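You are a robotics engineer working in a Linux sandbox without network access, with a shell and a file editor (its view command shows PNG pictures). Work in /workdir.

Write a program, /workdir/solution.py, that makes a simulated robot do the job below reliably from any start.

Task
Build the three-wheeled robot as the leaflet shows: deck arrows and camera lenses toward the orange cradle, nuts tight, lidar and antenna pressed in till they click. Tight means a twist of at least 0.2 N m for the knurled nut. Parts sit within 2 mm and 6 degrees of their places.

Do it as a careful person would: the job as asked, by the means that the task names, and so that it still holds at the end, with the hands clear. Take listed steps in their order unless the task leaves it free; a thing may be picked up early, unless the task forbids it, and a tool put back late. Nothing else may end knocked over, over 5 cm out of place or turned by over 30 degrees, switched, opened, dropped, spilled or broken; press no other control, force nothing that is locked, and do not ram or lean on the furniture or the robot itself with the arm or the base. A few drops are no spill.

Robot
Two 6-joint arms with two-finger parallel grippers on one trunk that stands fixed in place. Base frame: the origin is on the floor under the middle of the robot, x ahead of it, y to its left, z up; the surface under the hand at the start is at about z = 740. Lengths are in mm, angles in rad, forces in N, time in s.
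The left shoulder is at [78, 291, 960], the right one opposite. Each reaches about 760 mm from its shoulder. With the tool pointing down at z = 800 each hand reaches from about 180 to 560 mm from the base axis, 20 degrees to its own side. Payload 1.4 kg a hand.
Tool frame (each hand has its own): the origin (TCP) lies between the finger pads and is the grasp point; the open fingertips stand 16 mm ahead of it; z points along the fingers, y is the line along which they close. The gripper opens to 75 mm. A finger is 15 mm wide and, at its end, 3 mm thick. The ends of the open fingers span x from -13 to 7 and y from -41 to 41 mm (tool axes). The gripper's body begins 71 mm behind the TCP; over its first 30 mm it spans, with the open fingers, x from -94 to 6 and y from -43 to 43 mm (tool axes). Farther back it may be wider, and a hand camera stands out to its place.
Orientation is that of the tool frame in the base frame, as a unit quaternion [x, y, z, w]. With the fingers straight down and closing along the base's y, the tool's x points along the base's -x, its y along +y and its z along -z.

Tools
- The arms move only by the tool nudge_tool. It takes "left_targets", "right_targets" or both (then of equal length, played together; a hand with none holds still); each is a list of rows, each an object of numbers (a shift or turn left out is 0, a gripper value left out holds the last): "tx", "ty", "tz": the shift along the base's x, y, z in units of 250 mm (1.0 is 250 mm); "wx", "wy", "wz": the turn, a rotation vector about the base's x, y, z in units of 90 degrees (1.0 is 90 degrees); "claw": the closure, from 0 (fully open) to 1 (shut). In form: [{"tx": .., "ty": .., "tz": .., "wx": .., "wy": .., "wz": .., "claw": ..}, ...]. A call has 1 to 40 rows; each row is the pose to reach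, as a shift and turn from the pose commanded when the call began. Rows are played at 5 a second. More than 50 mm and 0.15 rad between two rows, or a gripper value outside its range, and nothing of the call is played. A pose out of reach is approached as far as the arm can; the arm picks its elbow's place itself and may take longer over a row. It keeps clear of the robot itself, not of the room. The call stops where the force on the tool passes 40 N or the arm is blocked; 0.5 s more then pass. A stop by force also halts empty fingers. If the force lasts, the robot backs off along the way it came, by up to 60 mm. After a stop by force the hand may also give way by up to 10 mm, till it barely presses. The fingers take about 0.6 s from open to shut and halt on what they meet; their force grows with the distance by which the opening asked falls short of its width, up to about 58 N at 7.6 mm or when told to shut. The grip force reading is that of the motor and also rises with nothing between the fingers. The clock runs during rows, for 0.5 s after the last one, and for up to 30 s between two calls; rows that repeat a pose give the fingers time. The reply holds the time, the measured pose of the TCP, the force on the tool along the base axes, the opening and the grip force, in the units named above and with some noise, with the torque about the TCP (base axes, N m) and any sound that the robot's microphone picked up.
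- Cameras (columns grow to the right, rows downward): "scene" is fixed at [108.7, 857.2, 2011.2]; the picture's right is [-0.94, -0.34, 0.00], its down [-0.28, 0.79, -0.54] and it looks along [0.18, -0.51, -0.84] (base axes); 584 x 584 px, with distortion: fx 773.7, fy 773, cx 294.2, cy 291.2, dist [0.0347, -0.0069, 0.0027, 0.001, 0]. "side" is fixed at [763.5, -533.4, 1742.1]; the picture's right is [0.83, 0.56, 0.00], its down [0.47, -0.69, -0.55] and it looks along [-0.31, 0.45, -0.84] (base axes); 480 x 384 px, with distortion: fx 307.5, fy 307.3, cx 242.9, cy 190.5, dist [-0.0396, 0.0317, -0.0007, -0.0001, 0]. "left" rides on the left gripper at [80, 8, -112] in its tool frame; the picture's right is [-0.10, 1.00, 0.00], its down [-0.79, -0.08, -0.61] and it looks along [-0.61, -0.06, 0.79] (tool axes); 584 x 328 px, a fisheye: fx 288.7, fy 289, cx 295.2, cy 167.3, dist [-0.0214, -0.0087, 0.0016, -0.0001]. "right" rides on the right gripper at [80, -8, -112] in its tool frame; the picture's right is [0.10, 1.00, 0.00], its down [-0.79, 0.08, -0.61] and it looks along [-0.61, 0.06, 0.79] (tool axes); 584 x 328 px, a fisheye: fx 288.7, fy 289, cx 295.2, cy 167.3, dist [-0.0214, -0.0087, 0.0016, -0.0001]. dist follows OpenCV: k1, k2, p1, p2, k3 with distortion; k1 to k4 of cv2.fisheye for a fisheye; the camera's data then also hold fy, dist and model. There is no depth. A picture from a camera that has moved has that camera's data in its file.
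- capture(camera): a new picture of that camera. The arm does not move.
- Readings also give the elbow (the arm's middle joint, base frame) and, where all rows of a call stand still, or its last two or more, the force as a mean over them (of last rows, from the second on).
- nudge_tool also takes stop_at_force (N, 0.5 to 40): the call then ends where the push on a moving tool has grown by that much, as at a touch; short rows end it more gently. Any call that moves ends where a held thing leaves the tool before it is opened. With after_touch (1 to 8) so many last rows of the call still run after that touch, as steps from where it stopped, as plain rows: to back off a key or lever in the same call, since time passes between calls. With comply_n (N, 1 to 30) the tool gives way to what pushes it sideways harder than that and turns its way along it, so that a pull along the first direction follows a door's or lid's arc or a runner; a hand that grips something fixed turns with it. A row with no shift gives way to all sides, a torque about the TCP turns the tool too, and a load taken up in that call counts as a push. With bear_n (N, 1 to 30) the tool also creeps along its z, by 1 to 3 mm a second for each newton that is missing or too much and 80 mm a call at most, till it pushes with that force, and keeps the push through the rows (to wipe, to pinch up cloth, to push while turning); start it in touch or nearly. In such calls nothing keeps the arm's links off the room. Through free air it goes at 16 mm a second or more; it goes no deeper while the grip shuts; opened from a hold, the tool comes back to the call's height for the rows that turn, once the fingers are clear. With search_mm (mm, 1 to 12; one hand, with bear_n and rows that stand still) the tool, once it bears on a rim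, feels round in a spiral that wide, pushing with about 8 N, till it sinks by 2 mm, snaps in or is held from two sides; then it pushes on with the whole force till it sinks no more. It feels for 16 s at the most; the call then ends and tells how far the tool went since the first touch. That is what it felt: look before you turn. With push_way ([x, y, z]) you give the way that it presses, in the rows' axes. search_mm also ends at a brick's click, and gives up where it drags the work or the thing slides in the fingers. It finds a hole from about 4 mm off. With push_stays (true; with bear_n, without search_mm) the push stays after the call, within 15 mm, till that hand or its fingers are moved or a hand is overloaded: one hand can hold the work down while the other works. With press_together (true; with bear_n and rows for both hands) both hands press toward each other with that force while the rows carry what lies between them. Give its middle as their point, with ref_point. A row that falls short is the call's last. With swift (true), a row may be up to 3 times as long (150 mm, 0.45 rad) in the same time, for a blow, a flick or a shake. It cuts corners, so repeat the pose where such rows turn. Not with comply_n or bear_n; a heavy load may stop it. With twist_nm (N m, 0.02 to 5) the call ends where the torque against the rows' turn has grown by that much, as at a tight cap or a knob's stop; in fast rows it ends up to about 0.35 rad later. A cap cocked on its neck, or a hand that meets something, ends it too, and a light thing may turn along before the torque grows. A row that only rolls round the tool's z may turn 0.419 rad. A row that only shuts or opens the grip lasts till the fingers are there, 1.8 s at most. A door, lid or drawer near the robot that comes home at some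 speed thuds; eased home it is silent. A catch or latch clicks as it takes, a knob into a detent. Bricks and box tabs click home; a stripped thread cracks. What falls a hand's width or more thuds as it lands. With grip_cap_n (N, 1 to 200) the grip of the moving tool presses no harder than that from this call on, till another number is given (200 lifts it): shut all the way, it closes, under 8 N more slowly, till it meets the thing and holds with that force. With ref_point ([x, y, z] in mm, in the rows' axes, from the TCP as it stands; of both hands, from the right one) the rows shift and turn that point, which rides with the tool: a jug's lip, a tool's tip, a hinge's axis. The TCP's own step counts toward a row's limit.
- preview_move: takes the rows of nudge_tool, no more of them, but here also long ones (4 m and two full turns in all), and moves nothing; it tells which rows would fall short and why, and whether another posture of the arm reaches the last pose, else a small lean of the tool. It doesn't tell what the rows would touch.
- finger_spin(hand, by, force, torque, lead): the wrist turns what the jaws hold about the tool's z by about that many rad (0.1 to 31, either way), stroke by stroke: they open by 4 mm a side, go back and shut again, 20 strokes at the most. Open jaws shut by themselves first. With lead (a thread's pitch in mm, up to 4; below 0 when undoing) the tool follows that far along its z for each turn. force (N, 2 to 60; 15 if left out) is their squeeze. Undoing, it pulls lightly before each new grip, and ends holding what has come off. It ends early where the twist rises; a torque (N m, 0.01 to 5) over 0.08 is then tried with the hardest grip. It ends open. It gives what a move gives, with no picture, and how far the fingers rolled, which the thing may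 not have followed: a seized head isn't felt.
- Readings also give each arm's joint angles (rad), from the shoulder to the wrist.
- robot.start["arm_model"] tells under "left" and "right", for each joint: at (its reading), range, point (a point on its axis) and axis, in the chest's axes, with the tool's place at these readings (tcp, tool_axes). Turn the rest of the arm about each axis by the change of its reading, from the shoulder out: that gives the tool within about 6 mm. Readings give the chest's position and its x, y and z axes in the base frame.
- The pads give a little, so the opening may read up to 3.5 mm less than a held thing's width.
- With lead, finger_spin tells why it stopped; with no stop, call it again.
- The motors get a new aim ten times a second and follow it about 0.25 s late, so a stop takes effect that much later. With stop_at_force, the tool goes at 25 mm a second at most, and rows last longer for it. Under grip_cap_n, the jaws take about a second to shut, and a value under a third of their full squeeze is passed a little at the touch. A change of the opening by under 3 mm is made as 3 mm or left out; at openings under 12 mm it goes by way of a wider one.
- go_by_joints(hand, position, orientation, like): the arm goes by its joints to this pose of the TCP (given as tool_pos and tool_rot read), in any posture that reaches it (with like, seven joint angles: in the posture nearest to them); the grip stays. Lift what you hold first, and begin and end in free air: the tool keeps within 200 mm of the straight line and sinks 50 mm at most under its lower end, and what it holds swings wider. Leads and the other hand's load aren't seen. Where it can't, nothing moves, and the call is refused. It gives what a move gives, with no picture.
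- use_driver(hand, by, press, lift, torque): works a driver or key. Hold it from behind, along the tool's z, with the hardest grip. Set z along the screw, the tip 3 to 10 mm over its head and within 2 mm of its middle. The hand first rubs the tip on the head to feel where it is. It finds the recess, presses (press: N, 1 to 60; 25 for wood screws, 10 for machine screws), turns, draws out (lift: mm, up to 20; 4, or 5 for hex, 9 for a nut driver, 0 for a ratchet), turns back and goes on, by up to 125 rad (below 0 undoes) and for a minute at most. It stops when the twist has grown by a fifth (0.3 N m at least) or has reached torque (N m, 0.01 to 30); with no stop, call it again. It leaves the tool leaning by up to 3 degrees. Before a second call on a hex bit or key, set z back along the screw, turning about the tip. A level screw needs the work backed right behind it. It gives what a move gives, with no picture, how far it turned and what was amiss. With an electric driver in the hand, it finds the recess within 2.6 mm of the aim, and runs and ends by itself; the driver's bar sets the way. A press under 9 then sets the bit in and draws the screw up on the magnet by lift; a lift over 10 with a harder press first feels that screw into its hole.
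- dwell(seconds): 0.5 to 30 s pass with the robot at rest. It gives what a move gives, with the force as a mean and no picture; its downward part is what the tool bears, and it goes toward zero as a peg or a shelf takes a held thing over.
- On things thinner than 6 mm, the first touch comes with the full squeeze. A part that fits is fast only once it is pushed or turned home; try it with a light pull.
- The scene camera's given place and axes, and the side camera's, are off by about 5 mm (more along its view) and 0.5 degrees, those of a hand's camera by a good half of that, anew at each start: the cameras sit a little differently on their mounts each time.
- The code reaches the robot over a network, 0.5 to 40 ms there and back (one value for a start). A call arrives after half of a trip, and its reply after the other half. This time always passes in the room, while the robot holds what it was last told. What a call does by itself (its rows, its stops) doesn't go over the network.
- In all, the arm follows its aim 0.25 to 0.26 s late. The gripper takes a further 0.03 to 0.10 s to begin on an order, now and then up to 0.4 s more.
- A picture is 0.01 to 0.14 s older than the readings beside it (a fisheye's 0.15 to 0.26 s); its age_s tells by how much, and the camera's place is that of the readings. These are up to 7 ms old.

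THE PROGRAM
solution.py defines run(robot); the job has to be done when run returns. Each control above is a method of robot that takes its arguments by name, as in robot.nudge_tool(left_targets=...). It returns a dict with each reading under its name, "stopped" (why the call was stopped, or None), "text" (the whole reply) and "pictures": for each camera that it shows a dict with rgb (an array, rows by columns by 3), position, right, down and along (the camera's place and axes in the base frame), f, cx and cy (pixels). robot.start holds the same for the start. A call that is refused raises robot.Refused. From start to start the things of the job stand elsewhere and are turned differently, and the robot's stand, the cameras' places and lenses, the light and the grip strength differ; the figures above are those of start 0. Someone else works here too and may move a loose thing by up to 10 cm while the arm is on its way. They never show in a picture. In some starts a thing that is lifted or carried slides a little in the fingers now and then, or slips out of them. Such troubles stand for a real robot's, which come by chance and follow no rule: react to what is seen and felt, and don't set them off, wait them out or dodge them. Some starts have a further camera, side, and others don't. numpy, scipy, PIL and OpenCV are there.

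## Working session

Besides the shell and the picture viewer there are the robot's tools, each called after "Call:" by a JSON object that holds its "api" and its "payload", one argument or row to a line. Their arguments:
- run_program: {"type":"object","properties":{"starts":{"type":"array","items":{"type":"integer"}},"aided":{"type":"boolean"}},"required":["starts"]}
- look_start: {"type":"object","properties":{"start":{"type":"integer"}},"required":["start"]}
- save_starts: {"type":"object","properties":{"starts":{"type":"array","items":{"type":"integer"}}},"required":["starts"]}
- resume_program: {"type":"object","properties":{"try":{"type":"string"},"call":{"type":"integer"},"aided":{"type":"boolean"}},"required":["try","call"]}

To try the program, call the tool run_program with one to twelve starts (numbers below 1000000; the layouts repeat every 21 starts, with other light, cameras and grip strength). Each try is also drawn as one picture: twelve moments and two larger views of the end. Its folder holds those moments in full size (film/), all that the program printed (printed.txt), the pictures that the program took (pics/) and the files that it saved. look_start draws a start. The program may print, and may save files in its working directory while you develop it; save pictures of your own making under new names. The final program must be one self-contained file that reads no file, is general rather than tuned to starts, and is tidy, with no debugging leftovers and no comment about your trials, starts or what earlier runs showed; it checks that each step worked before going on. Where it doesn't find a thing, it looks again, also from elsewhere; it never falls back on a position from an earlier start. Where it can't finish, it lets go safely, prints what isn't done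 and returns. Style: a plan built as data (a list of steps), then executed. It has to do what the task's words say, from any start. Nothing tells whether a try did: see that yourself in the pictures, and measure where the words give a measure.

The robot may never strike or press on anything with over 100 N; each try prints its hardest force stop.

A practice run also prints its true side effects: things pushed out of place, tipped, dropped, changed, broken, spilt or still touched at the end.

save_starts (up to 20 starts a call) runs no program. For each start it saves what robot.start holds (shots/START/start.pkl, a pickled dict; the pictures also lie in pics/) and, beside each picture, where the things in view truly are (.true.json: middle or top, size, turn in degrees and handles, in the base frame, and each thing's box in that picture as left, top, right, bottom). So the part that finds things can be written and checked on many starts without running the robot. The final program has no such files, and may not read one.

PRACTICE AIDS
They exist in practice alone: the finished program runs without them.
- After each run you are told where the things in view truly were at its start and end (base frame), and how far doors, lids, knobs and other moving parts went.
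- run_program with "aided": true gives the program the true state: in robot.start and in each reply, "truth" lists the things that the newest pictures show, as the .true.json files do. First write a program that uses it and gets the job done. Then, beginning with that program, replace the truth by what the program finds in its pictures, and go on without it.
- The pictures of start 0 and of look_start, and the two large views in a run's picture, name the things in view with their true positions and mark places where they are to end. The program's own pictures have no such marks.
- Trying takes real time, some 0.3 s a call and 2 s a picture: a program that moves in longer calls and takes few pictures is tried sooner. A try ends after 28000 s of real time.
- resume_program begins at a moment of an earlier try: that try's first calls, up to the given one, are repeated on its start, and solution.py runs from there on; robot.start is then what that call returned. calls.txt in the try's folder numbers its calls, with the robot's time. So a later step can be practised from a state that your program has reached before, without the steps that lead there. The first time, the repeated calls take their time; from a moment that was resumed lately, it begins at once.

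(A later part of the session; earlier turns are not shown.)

```bash
cd /workdir; cat src/i_grasps.py
```

```text
# ---------------------------------------------------------------- grasps and moves

HOVER, DETOUR = 45.0, 2.5
NUT_WIDTH, NUT_FREE, NUT_LIFT = 26.2, 37.5, 5.3
ACROSS = turn("z", np.pi / 2)
PAD = np.array([(4.9, 13.3), (-3.6, 13.3), (-22, -8), (4.9, -8)])
LOW_BALLS = np.array([(82, 0, -115, 18), (5, 0, 14.5, 1.5), (-3, 0, 14.5, 1.5), (-85, 0, -66, 14), (-44, 0, -165, 35)])
PINCHES = turn("y", np.pi - radians(np.arange(42, 63, 2))) @ shift(4.6, 0, -14.3)
# Tool poses of a hand that lies on its side, from the point on which the back of its lower fingertip rests.
PAW_OPENING = 56.0
PAWS = np.array([turn("y", np.pi - lean) @ turn("z", side * np.pi / 2) @ shift(-1, side * (PAW_OPENING + 5) / 2, -15.5)
                 for lean in radians(np.arange(50, 81, 5)) for side in (-1, 1)])
# Tool poses from a nut's foot, with the pads centred on the knurl and the fingertips just above the deck.
TWIRLS = np.array([shift(-4.3, 0, 4.5 + 16 * np.cos(lean) + 6.6 * np.sin(lean)) @ turn("y", np.pi - lean)
                   for lean in radians(np.arange(0, 61, 7.5))])

# Pairs of faces that the pads can take: the frame between them, whose y is the line of closing, their distance,
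# their half sizes along x and z, and a cost for a poor hold or a poor view. A cylinder has one half size of 0.
HANDLES = {
    "drive": [(np.eye(4), 35.1, 13.5, 14.4, 0),
              *((shift(30.8) @ turn("x", roll), 54, 9.5, 0, 0.7) for roll in radians(np.arange(-63, 64, 9)))],
    "short": [(np.eye(4), 14, 0, 15, 0), (SIDES[0], 30, 5, 5, 0)],
    "long": [(np.eye(4), 14, 0, 25, 0), (SIDES[0], 50, 5, 5, 0)],
    "lower": [(shift(-8.1, 0, 10) @ ACROSS, 42.4, 39, 6, 0), (shift(52.1, 0, 7.5) @ ACROSS, 40.4, 31, 3.5, 0),
              (shift(52.1, 0, 7.5), 62.4, 20, 3.5, 0), *((shift(-8.1, y, 10), 2.3, 12, 6, 2) for y in (-38.1, 38.1))],
    "upper": [*((shift(z=10.5) @ way, 37, 0, 6.5, 0) for way in ROUND[:12]),
              (shift(57.9, 0, 7.5) @ ACROSS, 30.3, 36, 3.5, 0)],
    "nut": [(shift(z=11.65), NUT_WIDTH, 0, 5.3, 0)],
    "battery": [(shift(z=15) @ ACROSS, 35.3, 35.5, 15, 0), (shift(z=15), 71, 17.6, 15, 0)],
    "computer": [(shift(z=8.35) @ ACROSS, 33, 27.6, 8.35, 0), (shift(z=8.35), 55.2, 16.5, 8.35, 0)],
    "stereo": [(shift(z=13.8) @ ACROSS, 23, 14, 13.8, 2.2), (shift(z=13.8), 65.1, 11.5, 13.8, 0)],
    "lidar": [(shift(z=32.8), 46.2, 0, 10.5, 0)],
    "antenna": [(shift(z=48), 8.3, 0, 20, 0)],
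}


class Grasps:
    """The tool poses, in a part's frame, at which the pads hold it firmly and nothing else of the hand touches it."""

    def __init__(self, kind):
        shape, found, pad = SHAPES[kind], [], ConvexHull(PAD).equations
        leans = turn("y", np.pi + radians(np.arange(-135, 136, 7.5)))
        for frame, width, half_x, half_z, poor in HANDLES[kind]:
            face = np.mgrid[-half_x:half_x + 0.1:1.5, 0:1, -half_z:half_z + 0.1:0.5].reshape(3, -1).T
            heights = np.linspace(-half_z, half_z, 2 * int(half_z / 6) + 3) if half_z else [0]
            anchors = [(0, 0, z) for z in heights]
            anchors += [(x, 0, half_z / 2) for x in (5 - half_x, half_x - 5) if half_x > 15]
            depths = shift(z=[-4.5, -8, -11.5] if half_x * half_z == 0 else [-7.5, -11])
            for depth, anchor in itertools.product(depths, pose(at=anchors)):
                tools = (anchor @ leans[:, None] @ HALF_TURNS @ depth).reshape(-1, 4, 4)
                points = carry(inverse(tools), face)[..., ::2]
                touch = (points @ pad[:, :2].T + pad[:, 2] < 0).all(-1)[..., None]
                count = touch.sum(1) + 1e-6
                middle = (points * touch).sum(1) / count
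                extent = np.sqrt(((points - middle[:, None]) ** 2 * touch).sum((1, 2)) / count[:, 0])
                tools = frame @ tools
                balls = placed(tools, hand_balls("left", width + 5))
                gap = (shape.distance(balls[..., :3].reshape(-1, 3)).reshape(len(tools), -1) - balls[..., 3]).min(1)
                lever = norm(tools[:, :3, 3] + 7 * tools[:, :3, 2] - shape.middle, axis=1)
                cost = ((3.5 / np.maximum(extent, 0.1)) ** 2 + (lever / 40) ** 2 + (max(width - 55, 0) / 9) ** 2
                        + 2 * abs(frame[2, 1]) + poor)
                found += [(tools[k], width, cost[k]) for k in np.flatnonzero((extent > 1.9) & (gap > 0.5))]
        tools, widths, costs = (np.array(column) for column in zip(*found))
        signs = ((KINDS[kind].turns[:, None] @ tools) * np.sqrt(np.arange(2, 18)).reshape(4, 4)).sum((2, 3)).min(0)
        unlike = np.unique(signs.round(5), return_index=True)[1]
        self.tools, self.widths, self.costs = tools[unlike], widths[unlike], costs[unlike]


@dataclass
class Move:
    """One pick and one put of a part: at its seat if final, else on the bench."""
    arm: Arm
    grasp: np.ndarray
    width: float
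    target: np.ndarray
    final: bool
    cost: float = 0  #dbg


@dataclass
class Stroke:
    """A turn of the hand round a nut: its first pose from the nut's foot, the angle, and where on that it comes down.

    On the way back the open fingers are lifted so as to pass over whatever stands beside the nut.
    """
    arm: Arm
    first: np.ndarray
    span: float
    entry: float
    lift: float


class Planner:
    """Chooses hand and grasp for taking a part to its seat, or to a spot on the bench from which that is easier."""

    def __init__(self, rig):
        self.rig, self.sight, self.grasps = rig, rig.sight, {kind: Grasps(kind) for kind in HANDLES}

    def costs(self, body, frames, grasps, widths, rise=HOVER, careful=True, stretch=8):
        """For each arm, part frame and grasp, how awkward it is to come down on the part from that far above."""
        tools = frames[:, None] @ grasps
        low = (tools[..., 2, :] @ np.c_[LOW_BALLS[:, :3], np.ones(len(LOW_BALLS))].T - LOW_BALLS[:, 3]).min(-1)
        index = np.nonzero((low > BENCH + GRAZE) & (tools[..., 2, 2] < 0.05) & (abs(tools[..., 2, 1]) < 0.7))
        costs = np.full((2, *tools.shape[:2]), np.inf)
        for arm, cost in zip(self.rig.arms.values(), costs):
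            ends = arm.joints_for(shift(z=[0, rise])[:, None] @ tools[index])
            cost[index] = arm.strain(ends).mean(0) + 0.8 * (1 + tools[index][:, 2, 2]) + 2 * tools[index][:, 2, 1] ** 2
            elbow = np.nan_to_num(ends[..., 2]).min(0)
            cost[index] += stretch * (np.maximum(1.05 - elbow, 0) ** 2 + np.maximum(1.4 - elbow, 0) ** 2 / 25)
            if careful:
                space, gaps = Space(arm, skip=[body]), np.where(np.isfinite(cost), FAR, GRAZE)
                heights = rise * np.linspace(0, 1, 3 + int(rise / 40)) ** 1.5
                for height, width in itertools.product(heights, set(widths)):
                    clear = np.argwhere((gaps > GRAZE) & (widths == width))
                    for first in range(0, len(clear), 250):
                        chunk = tuple(clear[first:first + 250].T)
                        postures = arm.joints_for(backed(tools[chunk], height))
                        found = space.clearance(postures, min(width + 7, OPEN), loaded=False)
                        gaps[chunk] = np.minimum(gaps[chunk], np.nan_to_num(found, nan=GRAZE))
                cost += np.where(gaps > GRAZE, np.maximum(6 - gaps, 0) ** 2 / 14 + 8 * np.maximum(1 - gaps, 0), np.inf)
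        return costs

    def stances(self, body):
        """The ways to put the part on the bench: upright, and if it is not upright now, also on its nearest side.

        A part that has tumbled may be put down most of the way to either, since it falls the rest of the way by itself.
        """
        known, frame = KINDS[body.kind], self.sight.where(body)
        stances = ROUND[:max(len(ROUND) // len(known.turns), 1)] @ known.stances[0]
        if body.kind not in DECKS and (frame @ known.turns)[:, 2, 2].max() < 0.7:
            ups = np.array(SIDES)[:, 2, :3]
            side = (ups @ frame[2, :3] - np.ptp(body.shape.corners @ ups.T, axis=0) / 100).argmax()
            tilts = radians([100, 60, -60, -100] if frame[2, 2] < -0.7 else [27]) if known.tumbles else ()
            tilted = [ROUND[::2] @ known.stances[0] @ pose(spin(tilt * np.cross(ups[side], UP))) for tilt in tilts]
            stances = np.concatenate([stances, ROUND[::3] @ SIDES[side], *tilted])
        stances = stances @ shift(*-body.shape.middle)
        return shift(z=-carry(stances, body.shape.corners)[..., 2].min(1)) @ stances

    def spots(self, body):
        """Part frames at free places, indexed by place and stance, then by turns that don't matter; and their costs."""
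        sight, shape, turns, stances = self.sight, body.shape, KINDS[body.kind].turns, self.stances(body)
        places = np.mgrid[215:620:13, -600:600:13, 0:1].reshape(3, -1).T + np.r_[sight.random.uniform(0, 13, 2), BENCH]
        if body.kind in DECKS:
            on_racks = DECK_RACKS.repeat(40, 0) + sight.random.uniform(-1, 1, (80, 3)) * (28, 24, 0)
            places[:80] = carry(sight.station, on_racks)
        reach = norm(carry(stances, shape.edge_points)[..., :2], axis=2).max()
        disc = np.mgrid[-96:97:12, -96:97:12, 9:10].reshape(3, -1).T
        disc = np.vstack([disc[norm(disc[:, :2], axis=1) < reach], *carry(ROUND, [(reach, 0, 9), (reach, 0, 60)])])
        balls = placed(pose(at=places), np.c_[disc, np.zeros(len(disc))])
        room = Space(self.rig.arms["left"], skip=[body]).gaps(balls, floor=1).min(1)
        room[:80] *= 2 if body.kind in DECKS else 1
        room[~sight.on_bench(places, reach + 25)] = 0
        far = np.array([norm((places - arm_base(hand))[:, :2], axis=1) for hand in HANDS])
        chosen, free = [], room > 6.5
        for distance in [far.max(0), *far] * 6:
            if free.any():
                chosen.append(np.where(free, abs(distance - 400) / 10 - np.minimum(room, 25), np.inf).argmin())
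                free &= norm(places - places[chosen[-1]], axis=1) > 30 + 3 * len(chosen)
        frames = pose(at=places[chosen])[:, None, None] @ stances[:, None] @ turns
        return frames.reshape(-1, len(turns), 4, 4), np.repeat(np.maximum(25 - room[chosen], 0) / 15, len(stances))

    def plan(self, body, seats, seat_costs, rise, whim):
        """The first move of the cheapest way to any of these seat frames; None if there is no way from where it is.

        The costs of the picks are blurred by the whim, so that a further try is not the same as the last.
        """
        grasps, turns = self.grasps[body.kind], KINDS[body.kind].turns
        picks = self.costs(body, self.sight.where(body) @ turns, grasps.tools, grasps.widths)
        picks += whim * self.sight.random.random(picks.shape) + whim * self.sight.random.random((2, 1, 1))
        puts = self.costs(body, seats, grasps.tools, grasps.widths, rise, stretch=50) + seat_costs[..., None]
        ranks = [(costs.min((0, 1)) + grasps.costs) for costs in (picks, puts)]
        if not np.isfinite(ranks[0]).any():
            return None
        direct = (picks.min(1) + puts.min(1)).min(0) + grasps.costs
        direct = np.minimum(direct, 1000 + self.sight.random.random(len(direct)))
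        chosen = np.unique([np.argsort(rank)[:150] for rank in (*ranks, direct)])
        picks, puts, effort = picks[..., chosen], puts[..., chosen], grasps.costs[chosen]
        tools, widths = grasps.tools[chosen], grasps.widths[chosen]
        taken, seated = picks.min(1) + effort, puts.min(1)
        onward = seated
        if (taken + seated).min() >= ranks[0].min() + ranks[1].min() + DETOUR:
            spots, spot_costs = self.spots(body)
            rests, checked = np.zeros((2, len(spots), len(chosen))), {}
            for spot, frames in enumerate(spots):
                rests[:, spot] = self.costs(body, frames, tools, widths, careful=False).min(1)
            while len(spots):
                onward = seated
                for _ in range(2):
                    values = (rests + (onward + effort)[:, None]).min((0, 2)) + spot_costs + DETOUR
                    detours = rests + values[:, None]
                    onward = np.minimum(seated, detours.min(1))
                side, grasp = np.unravel_index((taken + onward).argmin(), taken.shape)
                spot = detours[side, :, grasp].argmin()
                if spot in checked or seated[side, grasp] <= onward[side, grasp]:
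                    break
                checked[spot] = self.costs(body, spots[spot], tools, widths)
                rests[:, spot] = checked[spot].min(1)
        total = taken + onward
        note("plan", body.kind, "direct", (taken + seated).min(), "best", total.min(), "pick", ranks[0].min(), "seat", ranks[1].min())  #dbg
        if not np.isfinite(total).any():
            return None
        side, grasp = np.unravel_index(total.argmin(), total.shape)
        final = seated[side, grasp] <= onward[side, grasp]
        target = seats[puts[side, :, grasp].argmin()] if final else spots[spot, checked[spot][side, :, grasp].argmin()]
        spun = turns[picks[side, :, grasp].argmin()]
        return Move(self.rig.arms[HANDS[side]], spun @ tools[grasp], widths[grasp], target @ inverse(spun), final)

    def stroke(self, body, seat, whim):
        """A long and easy clockwise turn of the nut; the whim makes it another one."""
        frames, arms = pose(at=seat[:3, 3]) @ np.tile(ROUND[::-1], (2, 1, 1)), list(self.rig.arms.values())
        starts, turns, returns, entries = (
            self.costs(body, shift(z=lift) @ frames, TWIRLS, np.full(len(TWIRLS), width), rise, stretch=stretch)
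            for lift, width, rise, stretch in (
                (0, NUT_FREE - 1, 8, 0), (0, NUT_WIDTH - 5, 8, 100),
                (NUT_LIFT, NUT_FREE - 6, 8, 100), (NUT_LIFT, NUT_FREE - 6, HOVER + 8, 8)))
        rolls = np.array([arm.joints_for(frames[:, None] @ TWIRLS)[..., 5] for arm in arms])
        costs = np.where(abs(rolls) < 1.27, (turns + returns) / 2, np.inf) + 30 * (TWIRLS[:, 2, 2] > -0.68)
        costs += whim * self.sight.random.random((2, 1, len(TWIRLS)))
        best, starts = (np.inf, None), np.minimum(starts, 30)
        for count in range(2, 11 - 2 * whim):
            start, whole, downs = (sliding_window_view(part, count + 1, 1) for part in (starts, costs, entries))
            downs = downs + abs(np.arange(count + 1) - count / 2) / 2
            effort = (start[..., :3].mean(-1) + whole.mean(-1) + downs.min(-1) / 4 + 7) / count
            choice = np.unravel_index(effort.argmin(), effort.shape)
            if effort[choice] < best[0]:
                best = effort[choice], (*choice, count * radians(15), downs[choice].argmin() * radians(15))
        if not best[1]:
            raise Trouble(f"no hand can turn the {body.name}")
        side, start, lean, span, entry = best[1]
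        arm, first = arms[side], ROUND[-1 - start % len(ROUND)] @ TWIRLS[lean]
        postures = arm.joints_for(pose(at=seat[:3, 3]) @ turn("z", np.linspace(0, -span, 30)) @ first)
        space = Space(arm, skip=[body])
        gap = min(space.clearance(postures, NUT_FREE + more, loaded=False).min() for more in (0, 4, 8))
        note("stroke cost", best[0], "start", starts[side, start:start + 3, lean], "whole", costs[side, start:start + int(span / 0.26) + 1, lean], gap)  #dbg
        return Stroke(arm, first, span, entry, NUT_LIFT * (gap < 2.5))

    def haul(self, body, whim):
        """The arm, a pinch on the part's near end however askew, its width, and a free way to drag it nearer."""
        frame, tools, sizes = self.sight.where(body), [], []
        points = carry(frame, body.shape.edge_points)
        heights = BENCH + np.maximum(np.array([0.6, 0.75, 0.9]) * np.ptp(points[:, 2]), 13)
        headings = turn("z", radians(np.arange(-90, 91, 6)))
        for heading, bite, height in itertools.product(headings, (5, 7, 9, 12, 16), heights):
            along, across = (points @ heading[:3, :2]).T
            tip = along[abs(across - (across.max() + across.min()) / 2) > np.ptp(across) / 2 - 0.7].min() + bite
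            low, high = np.percentile(across[along < tip + 4], (0, 100))
            if high - low < OPEN - 7:
                tools += list(heading @ shift(tip, (low + high) / 2, height) @ PINCHES)
                sizes += [(4 * np.ceil((high - low) / 4), bite)] * len(PINCHES)
        tools, (widths, bites) = np.reshape(tools, (-1, 4, 4)), np.reshape(sizes, (-1, 2)).T
        costs = self.costs(body, UPRIGHT, tools, widths, stretch=2)[:, 0]
        costs += 120 / bites + (np.maximum(widths - 52, 0) / 7) ** 2
        if not np.isfinite(costs).any():
            return None
        side, best = np.unravel_index((costs + whim * self.sight.random.random(costs.shape)).argmin(), costs.shape)
        arm = self.rig.arms[HANDS[side]]
        ways, costs = self.ways(arm, body)
        stages = pose(at=ways[:, None] * np.linspace(0.25, 1, 4)[:, None]).reshape(-1, 4, 4)
        efforts = self.costs(body, stages, tools[[best]], widths[[best]], 10, stretch=0)[side].reshape(len(ways), -1)
        note("haul", arm.hand, "bite", bites[best], "width", widths[best], "lean", np.degrees(np.arccos(-tools[best][2, 2])), np.degrees(arm.joints_for(tools[best])))  #dbg
        way = ways[(costs + np.minimum(efforts, 100).mean(1)).argmin()]
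        return arm, inverse(frame) @ tools[best], widths[best], way

    def ways(self, arm, body):
        """Ways over the bench that bring the part nearer to the arm, and their costs."""
        frame = self.sight.where(body)
        points, middle = carry(frame, body.shape.edge_points), carry(frame, body.shape.middle)
        out, ball = arm.outward(middle), np.r_[middle, norm((points - middle)[:, :2], axis=1).max()]
        ways = carry(turn("z", radians(np.arange(-75, 76, 15))), np.outer((-35, -55, -80), out)).reshape(-1, 3)
        stages = pose(at=ways[:, None] * np.linspace(0.25, 1, 4)[:, None])
        room = Space(arm, skip=[body]).gaps(placed(stages, ball[None]), floor=1)
        return ways, np.maximum(8 - room, 0).max((1, 2)) + ways @ out / 4

    def paw(self, body, whim):
        """The arm, a tool pose at which one finger rests on the part's top, and a free way to draw it nearer."""
        frame, choices = self.sight.where(body), []
        middle, top = carry(frame, body.shape.middle), carry(frame, body.shape.corners)[:, 2].max()
        for arm in self.rig.arms.values():
            out, (ways, costs), space = arm.outward(middle), self.ways(arm, body), Space(arm, skip=[body])
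            spots = np.r_[middle[:2], top] - np.outer((0, 5, 10, 15), out)
            solid = body.shape.distance(carry(inverse(frame), spots - 3 * UP - 7 * out)) < 0.5
            headings = turn("z", np.arctan2(out[1], out[0]) + radians([-12, 0, 12]))
            for spot, heading in itertools.product(spots[solid] if solid.any() else spots[:1], headings):
                tools = pose(at=spot) @ heading @ PAWS
                for tool in tools[np.isfinite(arm.strain(arm.joints_for(tools)))]:
                    postures = arm.joints_for(pose(at=[[HOVER * UP, 0 * UP, way / 2, way] for way in ways]) @ tool)
                    gaps = np.nan_to_num(space.clearance(postures.reshape(-1, 6), PAW_OPENING), nan=GRAZE)
                    gaps = gaps.reshape(len(ways), -1).min(1)
                    total = costs + np.where(gaps > 0, np.maximum(14 - gaps, 0) ** 2 / 8, np.inf)
                    total += arm.strain(postures).max(1) + norm((spot - middle)[:2]) / 10
                    total += whim * self.sight.random.random()
                    choices.append((total.min(), arm, inverse(frame) @ tool, ways[total.argmin()]))
        cost, *choice = min(choices, key=lambda choice: choice[0], default=[np.inf])
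        note("paw", cost, len(choices), choice and (choice[0].hand, np.degrees(choice[0].joints_for(frame @ choice[1])), choice[2]))  #dbg
        return choice if np.isfinite(cost) else None

    def spot_for(self, arm):
        """Where the arm can set down what it holds: tilted, if the part has turned in the fingers too far for that."""
        body = arm.load
        spots, spot_costs = self.spots(body)
        rests, grasp, side = spots.reshape(-1, 4, 4), inverse(self.sight.belief.values[body]), HANDS.index(arm.hand)
        for tilt in radians([0, 15, -15, 30, -30, 50, -50, 70, -70]):
            frames = Search.sunk(body.kind, rests @ body.shape.about_middle(pose(spin(tilt * grasp[:3, 1]))), rests)
            costs = self.costs(body, frames, grasp[None], np.array([arm.opening]))[side, :, 0]
            if np.isfinite(costs).any():
                return frames[(costs + spot_costs.repeat(spots.shape[1])).argmin()]
        raise Trouble(f"there is no place to set the {body.name} down")
```

```bash
cd /workdir; cat src/f_arm.py
```

```text
# ---------------------------------------------------------------- moving the arms

OPEN, SHUT = 75.0, 1.0
BEND = radians(14)  # The most by which the elbow follows in one row.
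STIFFNESS = np.array([80.0, 80, 80, 10, 10, 10])
# How far the joints trail their aims: against their motion, then for each N m of load against their motion and at rest.
DRAG = radians([0.36, 0.29, 0.2, 0.78, 0.78, 0.78])
LOADED_DRAG = radians([0, 0.14, 0.18, 0.55, 1.1, 0])
DROOP = radians([0, -0.03, -0.05, -0.27, -0.86, 0])
SCATTER = radians([0.06, 0.15, 0.12, 0.15, 0.12, 0.12])


class Trouble(Exception):
    """Something did not go as meant; the step may be tried again."""


def backed(tools, distance):
    """The tool poses drawn back as nearly straight up as the open fingers can without sweeping sideways."""
    closing = tools[..., :3, 1]
    return pose(at=distance * unit(UP - closing * closing[..., 2:])) @ tools


class Friction:
    """Learns how far an arm's joints trail their aims: factors on drag and droop, and the weight in the hand."""

    def __init__(self, hand):
        self.hand, self.factors = hand, np.r_[np.ones(12), 0]
        self.cov = np.diag(np.repeat([0.15, 0.5, 0], [6, 6, 1]) ** 2)

    def terms(self, joints, ways):
        load, lift = gravity_load(self.hand, joints), jacobian(self.hand, joints, tool_at(self.hand, joints)[:3, 3])[2]
        return np.c_[np.diag(ways * (DRAG + LOADED_DRAG * abs(load))), np.diag(DROOP * load), lift / 1000 / STIFFNESS]

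    def lag(self, joints, ways=0):
        return self.terms(joints, ways) @ self.factors

    def weigh(self, weight):
        self.factors[-1], self.cov[-1], self.cov[:, -1] = weight, 0, 0
        self.cov[-1, -1] = (0.5 * weight) ** 2

    def learn(self, joints, ways, lag):
        """Takes in the lags after a slow move. Folding the arm hardly moves the tool, and is followed loosely."""
        moved, folding = ways != 0, radians([0, 0.35, -0.8, 0.65, 0, 0])
        terms = self.terms(joints, ways)[moved]
        noise = (np.diag(1.7 * SCATTER) ** 2 + np.outer(folding, folding))[moved][:, moved]
        surprise = np.clip(lag[moved] - terms @ self.factors, -0.025, 0.025)
        gain = self.cov @ terms.T @ np.linalg.inv(terms @ self.cov @ terms.T + noise)
        self.factors += gain @ surprise
        self.cov += np.diag(np.repeat([0.015, 0.05, 0], [6, 6, 1]) ** 2) - gain @ terms @ self.cov


class Arm:
    """Drives one arm by its joints. Friction makes each joint trail its aim, so the aim leads by as much."""

    def __init__(self, rig, hand):
        self.rig, self.sight, self.hand = rig, rig.sight, hand
        self.aim, self.friction, self.stopped = self.reading, Friction(hand), False

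    @property
    def reading(self):
        return self.sight.postures[self.hand].joints

    @property
    def joints(self):
        return self.sight.joints(self.hand)

    @property
    def tool(self):
        return self.sight.tool(self.hand)

    @property
    def opening(self):
        return self.sight.openings[self.hand]

    @property
    def load(self):
        return next((body for body in self.sight.bodies if body.hand == self.hand), None)

    def read(self, name):
        return self.rig.reply[f"{self.hand}_{name}"]

    def joints_for(self, tools):
        return joints_for(self.hand, inverse(self.sight.stand(self.hand)) @ tools, self.sight.longer(self.hand))

    def tool_at(self, joints):
        return self.sight.stand(self.hand) @ tool_at(self.hand, joints, self.sight.longer(self.hand))

    def jacobian(self, point):
        stand, longer = self.sight.stand(self.hand), self.sight.longer(self.hand)
        return twist_axes(stand) @ jacobian(self.hand, self.joints, carry(inverse(stand), point), longer)

    def give(self, point):
        """How far the aims have to lead for each newton with which this point is to push down."""
        return -self.jacobian(point)[2] / 1000 / STIFFNESS

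    def outward(self, point):
        return unit((point - arm_base(self.hand)) * (1, 1, 0))

    def room(self, joints):
        """How far each joint is from its limits, the elbow also from full stretch."""
        read = joints - self.sight.belief.values[self.hand, "zero"]
        room = np.minimum(np.minimum(read, joints) - JOINT_LOW, JOINT_HIGH - np.maximum(read, joints))
        room[..., 2] = np.minimum(room[..., 2], read[..., 2] - 0.42)
        return room

    def strain(self, joints):
        """A cost for postures near the joints' limits or at full stretch; infinite beyond."""
        room = self.room(joints)
        cost = (np.maximum(0.3 - room, 0) ** 2).sum(-1) * 15
        return np.where((room > 0.07).all(-1), cost, np.inf)

    def balls(self, joints, opening=None, loaded=True):
        """The balls of hand, load and arm at these postures."""
        local = hand_balls(self.hand, self.opening if opening is None else opening)
        if loaded and self.load:
            shape = self.load.shape
            skin = carry(self.sight.belief.values[self.load], shape.skin[:int(20 + 2 * shape.radius)])
            local = np.vstack([local, np.c_[skin, np.full(len(skin), 3)]])
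        links = link_balls(self.hand, joints)
        links[..., :3] = carry(self.sight.stand(self.hand), links[..., :3])
        return np.concatenate([placed(self.tool_at(joints), local), links], -2)

    def play(self, rows, openings, **options):
        """Plays rows of aims, and the openings given by row. A stop puts the aims of both arms where the arms are."""
        rows = np.clip(rows, np.maximum(JOINT_LOW + 0.01, (-9, -9, 0.33, -9, -9, -9)), JOINT_HIGH - 0.01)
        for first in range(0, len(rows), 40):
            start, targets = tool_at(self.hand, self.aim), []
            for row, self.aim in enumerate(rows[first:first + 40], first):
                twist = twist_between(start, tool_at(self.hand, self.aim)) / np.repeat([250, np.pi / 2], 3)
                targets.append(dict(zip(("tx", "ty", "tz", "wx", "wy", "wz"), twist.tolist())))
                if openings.get(row) is not None:
                    targets[-1]["claw"] = float(np.clip(1 - openings[row] / OPEN, 0, 1))
            reply = self.rig.take_in(self.rig.robot.nudge_tool(**{self.hand + "_targets": targets}, **options))
            short = [key for key in reply if "out of reach" in key]
            if reply["stopped"] or short:
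                trailing = 0 if reply["stopped"] else self.sight.postures[self.hand].factors[self.hand, "play"]
                other = self.rig.other(self)
                self.aim, self.stopped = self.reading + self.friction.lag(self.joints, trailing), True
                other.aim, other.stopped = other.reading if reply["stopped"] else other.aim, True
                raise Trouble(f"the {self.hand} arm was stopped: {reply['stopped'] or short[0]}")

    def send(self, aims, pace=47, opening=None):
        """Plays these aims at this pace, in mm a row. The fingers move from half way on."""
        rows, last = [], self.aim
        for aim in aims:
            tools = tool_at(self.hand, np.linspace(last, aim, 9))
            speed = 8 * norm([twist_between(a, b).reshape(2, 3) for a, b in zip(tools, tools[1:])], axis=2).max(0)
            count = int(max(speed[0] / pace, speed[1] / min(0.14, pace / 150), abs(aim - last)[2] / BEND)) + 1
            rows += list(np.linspace(last, aim, count + 1)[1:])
            last = aim
        rows += [last] * int(pace > 20)
        self.play(rows, {max(len(rows) - 2, 0) // 2: opening})

    def lead(self, path):
        """Aims that take the true joints along the path, and the way that each joint goes last."""
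        play = self.sight.postures[self.hand].factors[self.hand, "play"]
        last, lag, ways, aims = self.joints, self.aim - self.reading, np.zeros(6), []
        for goal in path:
            moving = abs(goal - last) > 2e-4
            ways, play = (np.where(moving, np.sign(goal - last), old) for old in (ways, play))
            wanted = np.where(moving, self.friction.lag(goal, ways), lag)
            if not aims:
                turning = np.where(moving, self.friction.lag(last, ways), lag) - lag
                aims += [self.aim + 0.85 * turning] * bool((abs(turning) > 0.007).any())
            aims.append(goal - self.sight.joint_error(self.sight.factors(self.hand, goal, play)) + wanted)
            last, lag = goal, wanted
        return aims, ways

    def follow(self, path, pace=47, touching=False, opening=None, push=0):
        """Moves the true joints along the path; slowly in free air, this also teaches how much they trail."""
        before, (aims, ways) = self.reading, self.lead(path)
        self.send(np.array(aims + aims[-1:]) + push, pace, opening)
        if pace <= 20 and not touching:
            self.friction.learn(self.joints, ways * ((self.reading - before) * ways > 0.002), self.aim - self.reading)

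    def swing(self, path, opening):
        """Sets the fingers and goes along the path at a posture a row, aiming wide of the bends that the arm cuts."""
        aims = self.lead([*(path[1:-1] - 0.55 * np.diff(path, 2, axis=0)), path[-1]])[0]
        self.play([*aims, aims[-1]], {0: opening}, swift=True)

    def line(self, goal, step=12):
        """Joint angles along the straight way to this pose of the tool."""
        start = self.tool
        twist = twist_between(start, goal)
        count = int(max(norm(twist[:3]) / step, norm(twist[3:]) / 0.1)) + 1
        path = self.joints_for(np.array([twisted(start, twist * (k + 1) / count) for k in range(count)]))
        if not np.isfinite(path).all():
            raise Trouble(f"the {self.hand} arm does not reach that far")
        return path

    def rise(self, height, pace=20):
        """Draws the hand back by this much, or as far as it reaches."""
        path = self.joints_for((shift(z=np.linspace(0, height, 8)[1:]) @ self.tool) if self.load
                               else np.array([backed(self.tool, part * height / 7) for part in range(1, 8)]))
        reached = (self.room(path) > 0.03).all(1)
        by_shoulder = [] if reached.all() else [self.joints - (0, height / 500, 0, 0, 0, 0)]
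        self.follow([*path[reached], *by_shoulder], pace)

    def settle(self, goal, weights, tries, touching=False, usable=range(6)):
        """Brings the tool so near the goal that the weighted twist is under 1, moving as few joints as will do."""
        for _ in range(tries):
            miss = weights @ twist_between(self.tool, goal)
            if norm(miss) < 1:
                return True
            slopes = weights @ self.jacobian(self.tool[:3, 3])
            choices = []
            subsets = (itertools.combinations(usable, count + 1) for count in range(len(usable)))
            for chosen in map(list, itertools.chain(*subsets)):
                step, part = np.zeros(6), slopes[:, chosen]
                step[chosen] = np.linalg.solve(part.T @ part + 30 * np.eye(len(chosen)), part.T @ miss)
                choices.append((norm(miss - slopes @ step) ** 2 + norm(part * SCATTER[chosen]) ** 2, step))
            self.follow([self.joints + min(choices, key=lambda choice: choice[0])[1]], 10, touching)
        return norm(weights @ twist_between(self.tool, goal)) < 1

    def relax(self):
        """Puts each aim in the middle of its joint's dead band, so that the hand stays put when it lets go."""
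        self.send([self.reading + self.friction.lag(self.joints)], pace=15)

    def reset(self):
        """Makes the aim known again after a stop, by sending the arm to where it is."""
        if self.stopped:
            robot, aim = self.rig.robot, self.reading
            place, rotation, angles = (list(self.read(name)) for name in ("tool_pos", "tool_rot", "joint angles"))
            with suppress(robot.Refused):
                self.rig.take_in(robot.go_by_joints(hand=self.hand, position=place, orientation=rotation, like=angles))
                self.aim, self.stopped = aim, False

    def grip(self, opening):
        self.play([self.aim] * 2, {0: opening})


class Rig:
    """The robot: its readings, its cameras and its two arms."""

    def __init__(self, robot):
        self.robot, self.sight, self.clicks, self.floor = robot, Sight(), 0, BENCH + 140
        self.troubles = Trouble, robot.Refused, ValueError, LookupError
        self.take_in(robot.start)
        self.arms = {hand: Arm(self, hand) for hand in HANDS}
        self.fixed_cameras = [camera for camera in ("scene", "side") if camera in robot.start["pictures"]]

    def take_in(self, reply):
        """Reads the joints, made finer by the tool's pose, which is rounded less."""
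        for hand in HANDS:
            read, side = reply[hand + "_joint angles"], SIDE[hand]
            joints = np.array([side * read[0], read[1], read[3], read[4], side * (read[5] - np.pi / 2), side * read[6]])
            tool = pose(Rotation.from_quat(reply[hand + "_tool_rot"]).as_matrix(), reply[hand + "_tool_pos"])
            weights = 1 / np.repeat([0.14, 0.001], 3)
            slopes = jacobian(hand, joints, tool[:3, 3]) * weights[:, None]
            miss = twist_between(tool_at(hand, joints), tool) * weights
            joints += np.linalg.solve(slopes.T @ slopes + np.eye(6) / 0.0004 ** 2, slopes.T @ miss)
            self.sight.read(hand, joints, reply[hand + "_gripper_width"])
        self.reply, self.still = reply, False
        self.clicks += "snap" in reply["text"] or "click" in reply["text"]
        if (extra := [line for line in reply["text"].split("\n") if not line.startswith(("left_", "right_", "chest", "t:", "stops so far", "left joints", "right joints"))]): note("TEXT", extra)  #dbg
        return reply

    def rest(self):
        """Lets the joints come to rest."""
        if not self.still:
            self.take_in(self.robot.dwell(seconds=0.5))
            self.still = True

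    def capture(self, camera):
        self.rest()
        return self.sight.take(camera, self.robot.capture(camera=camera)["pictures"][camera])

    def other(self, arm):
        return next(other for other in self.arms.values() if other is not arm)
```

```bash
cd /workdir; cat src/h_eyes.py; diff -r tmp/src_047 src | grep -c '^[<>]'
```

```text
# ---------------------------------------------------------------- looking

KIT = {"lower": 1, "upper": 1, "battery": 1, "computer": 1, "drive": 3, "long": 3, "nut": 3,
       "lidar": 1, "stereo": 1, "antenna": 1, "short": 3}
DECKS, SPACERS = ("lower", "upper"), ("short", "long")
SWEEP = [(-120, 170), (-130, 440), (70, 470), (230, 420), (190, 150)]
# Turns after which a drive unit or a block looks much the same from afar.
WHEEL_ROLLS = turn("x", np.arange(6) * np.pi / 6)
BLOCK_ROLLS = (turn("y", np.arange(4) * np.pi / 2)[:, None] @ HALF_TURNS).reshape(-1, 4, 4)
UPSIDE_DOWN_ODDS = {"nut": 0.15, "lidar": -0.05}  # These two are top-heavy.


class Eyes:
    """Takes the cameras where they are needed, and keeps the list of bodies true to what they show."""

    def __init__(self, rig):
        self.rig, self.sight, self.album, self.chassis, self.hints = rig, rig.sight, [], None, {}

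    def parts(self, kind):
        return [body for body in self.sight.bodies if body.kind == kind]

    def missing(self):
        return [kind for kind, count in KIT.items() for _ in range(count - len(self.parts(kind)))]

    def keep(self, count):
        """Drops all but the last pictures."""
        while len(self.album) > count:
            self.sight.forget(self.album.pop(0))

    def shoot(self, camera):
        """A new picture, by which the camera's place is corrected from what is built so far.

        If that fits badly, arm and work may stand further from their places than was thought.
        """
        sight, picture = self.sight, self.rig.capture(camera)
        self.album.append(picture)
        self.keep(30)
        built = [body for body in sight.bodies if body is self.chassis or body.seated and body.kind in DECKS]
        prior, trials, areas = sight.belief, [], np.array([sight.presence(picture, body)[1] for body in built])
        for doubt in (0, 0.3, 0.8) if camera in HANDS and areas.sum() > 2500 else (0,):
            sight.belief = prior.copy()
            if doubt:
                sight.doubt(camera, doubt ** 2)
                self.jostle(4 * doubt, 4 * doubt)
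            shares = [max(sight.fit(picture, body) or 0, 0.44) for body in built]
            trials.append((shares @ areas / (areas.sum() + 1) - 0.1 * doubt ** 0.25, sight.belief))
            if doubt: note("  doubt", camera, doubt, shares, areas, [trial[0] for trial in trials])  #dbg
            if trials[-1][0] > 0.53:
                break
        sight.belief = max(trials, key=lambda trial: trial[0])[1]
        return picture

    def jostle(self, distance, degrees):
        """Allows for what is built having shifted and turned in the jig, in which it has some play."""
        built = [self.chassis, *(body for body in self.sight.bodies if body.seated)]
        self.sight.nudge(built, np.zeros(3), spread(distance, distance, 0.02, 0.02, 0.02, degrees))

    def look(self, arm, target, near, far, slope, **wishes):
        travel(arm, Space(arm).viewpoint(np.array(target, float), near, far, slope, **wishes))
        return self.shoot(arm.hand)

    def look_again(self, target, pictures, slope):
        """A close picture of the target from another side than these pictures."""
        views = [unit(self.sight.where(picture)[:3, 2] * (1, 1, 0)) for picture in pictures]
        return self.look(self.nearest_arm(target), target, 170, 300, slope, unlike=views)

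    def nearest_arm(self, point):
        return min(self.rig.arms.values(), key=lambda arm: norm(arm_base(arm.hand) - point) + 1000 * bool(arm.load))

    def spot_chassis(self, pictures):
        """Takes the best of several tries at fitting the chassis to these two pictures, if it fits both."""
        sight, found, trials = self.sight, [], []
        spots = shift(*np.mgrid[250:700:10, -300:300:10].reshape(2, -1), BENCH) @ STATION
        for order in (pictures, pictures[::-1]):
            search = Search(sight, order[:1])
            likeliest = spots[np.argsort(-search.merit("station", spots, 400)[0])[:300]]
            found += [(frame, order) for frame in search.distinct("station", likeliest, 80, 1, 2)]
        prior, chassis = sight.belief.copy(), sight.add("station", sight.station, np.eye(6))
        for frame, order in 2 * found:
            sight.belief = prior.copy()
            sight.belief.put(chassis, frame, spread(35, 35, 0.01, 0.01, 0.01, 8))
            shares = [sight.fit(picture, chassis) or 0 for picture in order]
            trials.append((sum(shares) * all(shares), sight.belief))
        share, sight.belief = max([(0, prior), *trials], key=lambda trial: trial[0])
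        if share:
            self.chassis = chassis
        else:
            sight.forget(chassis)

    def calibrate(self):
        """Finds the chassis, and learns from it how the arms and cameras truly stand."""
        sight = self.sight
        for heading in (1.05, 1.25, 0.85, 1.1):
            pictures = []
            for arm in self.rig.arms.values():
                travel(arm, PARKED[arm.hand] + (SIDE[arm.hand] * heading, 0, 0, 0, 0, 0))
                pictures.append(self.shoot(arm.hand))
            for picture in pictures:
                for finger in sight.fingers[picture.camera][:2]:
                    sight.fit(picture, finger)
            self.spot_chassis(pictures)
            if self.chassis:
                break
        else:
            raise Trouble("the chassis is not to be seen")
        sight.station = sight.where(self.chassis) @ STATION
        for arm in self.rig.arms.values():
            for roll, slope in ((-70, 60), (0, 75), (70, 45)):
                target = carry(sight.where(self.chassis), (0, 0, 40))
                picture = self.look(arm, target, 270, 340, slope, roll=radians(roll))
                for finger in sight.fingers[arm.hand][:2]:
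                    sight.fit(picture, finger)
        sight.station = sight.where(self.chassis) @ STATION
        self.chassis.kind, self.chassis.shape = "chassis", SHAPES["chassis"]
        for kind, frame in (("jig", sight.where(self.chassis)), ("racks", sight.station)):
            sight.tie(sight.add(kind, frame, np.eye(6)), self.chassis, frame, spread(0.3, 0.3, 0.1, 0.01, 0.01, 0.05))
        Search(sight, self.album).find("leaflet")

    def sweep(self):
        """Pictures of the whole bench."""
        for arm in self.rig.arms.values():
            for x, y in SWEEP:
                target = carry(self.sight.station, (x, -SIDE[arm.hand] * y, 0))
                with suppress(Trouble):
                    self.look(arm, target + self.sight.random.normal(size=3) * (20, 20, 0), 300, 460, 60)
            travel(arm, PARKED[arm.hand])
        for camera in self.rig.fixed_cameras:
            self.shoot(camera)

    def search(self):
        """Looks in the pictures at hand for whatever is not known; tells whether all is known then."""
        search = Search(self.sight, self.album, self.hints)
        for kind in ["leaflet"] * (not self.parts("leaflet")) + self.missing():
            search.find(kind)
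            note("found", kind, [self.sight.where(body)[:3, 3] for body in self.parts(kind)[-1:]])  #dbg
        return not self.missing()

    def survey(self):
        for _ in range(2):
            self.sweep()
            if self.search():
                break
        self.rig.floor = BENCH
        self.keep(0)

    def check(self, picture, *wanted):
        """Fits the loose parts that are near in the picture and looks for any that are gone; tells whether none was."""
        sight, gone = self.sight, []
        for body in sorted(sight.bodies, key=lambda body: -body.shape.radius):
            if body.kind in KIT and not body.seated and not body.hand:
                gain, area = sight.presence(picture, body)
                if body in wanted or area > 300:
                    unlike = gain < -0.8
                    share = sight.fit(picture, body, 0.68 if unlike else 0.4)
                    if unlike and not share or share == 0 and (gain < 0.3 or body in wanted):
                        gone.append(body)
            elif body in wanted:
                sight.fit(picture, body, 0.4)
        if gone:
            self.relocate(gone)
        return not gone

    def relocate(self, bodies):
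        """Looks for these parts anew: first round where they were, then all over the bench."""
        places = [self.sight.where(body)[:3, 3] for body in bodies]
        note("relocate", [body.kind for body in bodies], places)  #dbg
        for body in bodies:
            self.sight.forget(body)
        self.keep(1)
        self.rig.floor = BENCH + 60
        for place in places[:3]:
            ways = []
            for slope in (70, 45):
                picture = self.look(self.nearest_arm(place), (*place[:2], BENCH + 20), 300, 420, slope, unlike=ways)
                ways.append(self.sight.where(picture)[:3, 2])
        if self.search():
            self.rig.floor = BENCH
        else:
            self.survey()

    def lookalikes(self, body):
        """The poses in which the part would look much the same from afar."""
        frame, known = self.sight.where(body), KINDS[body.kind]
        if body.kind == "drive":
            frames = frame @ body.shape.about_middle(WHEEL_ROLLS)
            frames = frames @ turn("x", np.pi * (frames[:, 2, 2] < 0))
        elif len(known.turns) < len(ROUND):
            frames = frame @ body.shape.about_middle(BLOCK_ROLLS)
        else:
            stances = [ROUND[::3 if abs(way[2, 2]) < 0.99 else 24] @ way for way in (*known.stances, *known.tumbles)]
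            frames = pose(at=carry(frame, body.shape.middle)) @ np.concatenate(stances) @ shift(*-body.shape.middle)
        return Search.sunk(body.kind, frames, frame[None])

    def inspect(self, body):
        """Tells by two close looks which way up a part lies that may have rolled or tipped over."""
        sight, pictures, body.doubtful, body.inspected = self.sight, [], False, True
        for slope in (55, 40):
            pictures.append(self.look_again(carry(sight.where(body), body.shape.middle), pictures, slope))
        prior, frame, trials = sight.belief, sight.where(body), [(0.5, sight.belief)]
        rolling = np.r_[0, 0, 0, frame[:3, 0] if body.kind == "drive" else UP] * radians(10)
        doubt = spread(2.5, 2.5, 1.5, 2, 2, 3) + np.outer(rolling, rolling)
        for guess in self.lookalikes(body):
            sight.belief = prior.copy()
            sight.belief.put(body, guess, doubt, {body: np.eye(6)})
            share = np.mean([sight.fit(picture, body, 0.3) or 0 for picture in pictures])
            gains, areas = np.array([sight.presence(picture, body) for picture in pictures]).T
            odds = UPSIDE_DOWN_ODDS.get(body.kind, -0.15) * (guess[2, 2] < -0.7)
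            trials.append((share + 0.13 * gains @ areas / (areas.sum() + 1) + odds, sight.belief))
            note("  inspect", guess[2, :3], share, gains, trials[-1][0])  #dbg
        sight.belief = max(trials, key=lambda trial: trial[0])[1]
        body.faced &= norm(twist_between(frame, sight.where(body))[3:]) < 1
        note("inspected", body.kind, frame[2, :3], sight.where(body)[2, :3])  #dbg

    def face(self, body):
        """Tells the stereo camera's front from its back, and its top from its bottom, by the strip under its lenses."""
        sight, evidence, inverted, ways, unsure = self.sight, 0, False, [], body.inspected
        patches = np.array([[(11.65, y, z) for y in np.linspace(-half, half, 9) for z in heights]
                            for half, heights in ((25, (3.5, 5.5, 7.5)), (12, (17.5, 19.5, 21.5)))])
        for _ in range(4):
            frame = sight.where(body)
            picture = self.look(self.nearest_arm(frame[:3, 3]), carry(frame, body.shape.middle), 200, 340, 40,
                                unlike=[frame[:3, 1]] * 3 + ways)
            if not self.check(picture, body):
                return
            camera = inverse(sight.where(body)) @ sight.where(picture)
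            side = np.sign(camera[0, 3])
            points = carry(inverse(camera), patches * (side, 1, 1))
            pixels, depth = picture.pixels(points), norm(points, axis=2)
            clear = sight.cast(picture, unit(points).reshape(-1, 3))[0].reshape(depth.shape)
            seen = picture.shows(pixels) & (clear > depth - 2)
            if seen.mean(1).min() > 0.4:
                strip, panel = (np.median(row[mask]) for row, mask in zip(sample(picture.tones, pixels)[..., 0], seen))
                if unsure and abs(np.log(strip / panel)) > 0.5:
                    inverted, unsure = strip < panel, False
                front = np.clip(np.log(panel / strip if inverted else strip / panel) / 0.2 - 1 - inverted, -1, 1)
                evidence += side * front * abs(unit(camera[:3, 3])[0])
                note("face", side, np.log(strip / panel), evidence, camera[:3, 3])  #dbg
            if abs(evidence) > 0.45 and not unsure:
                break
            ways = [sight.where(picture)[:3, 2]]
        flip = turn("x", np.pi * inverted) @ turn("z", np.pi * (evidence < 0))
        sight.belief.values[body] = sight.where(body) @ body.shape.about_middle(flip)
        body.faced = True
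181
```

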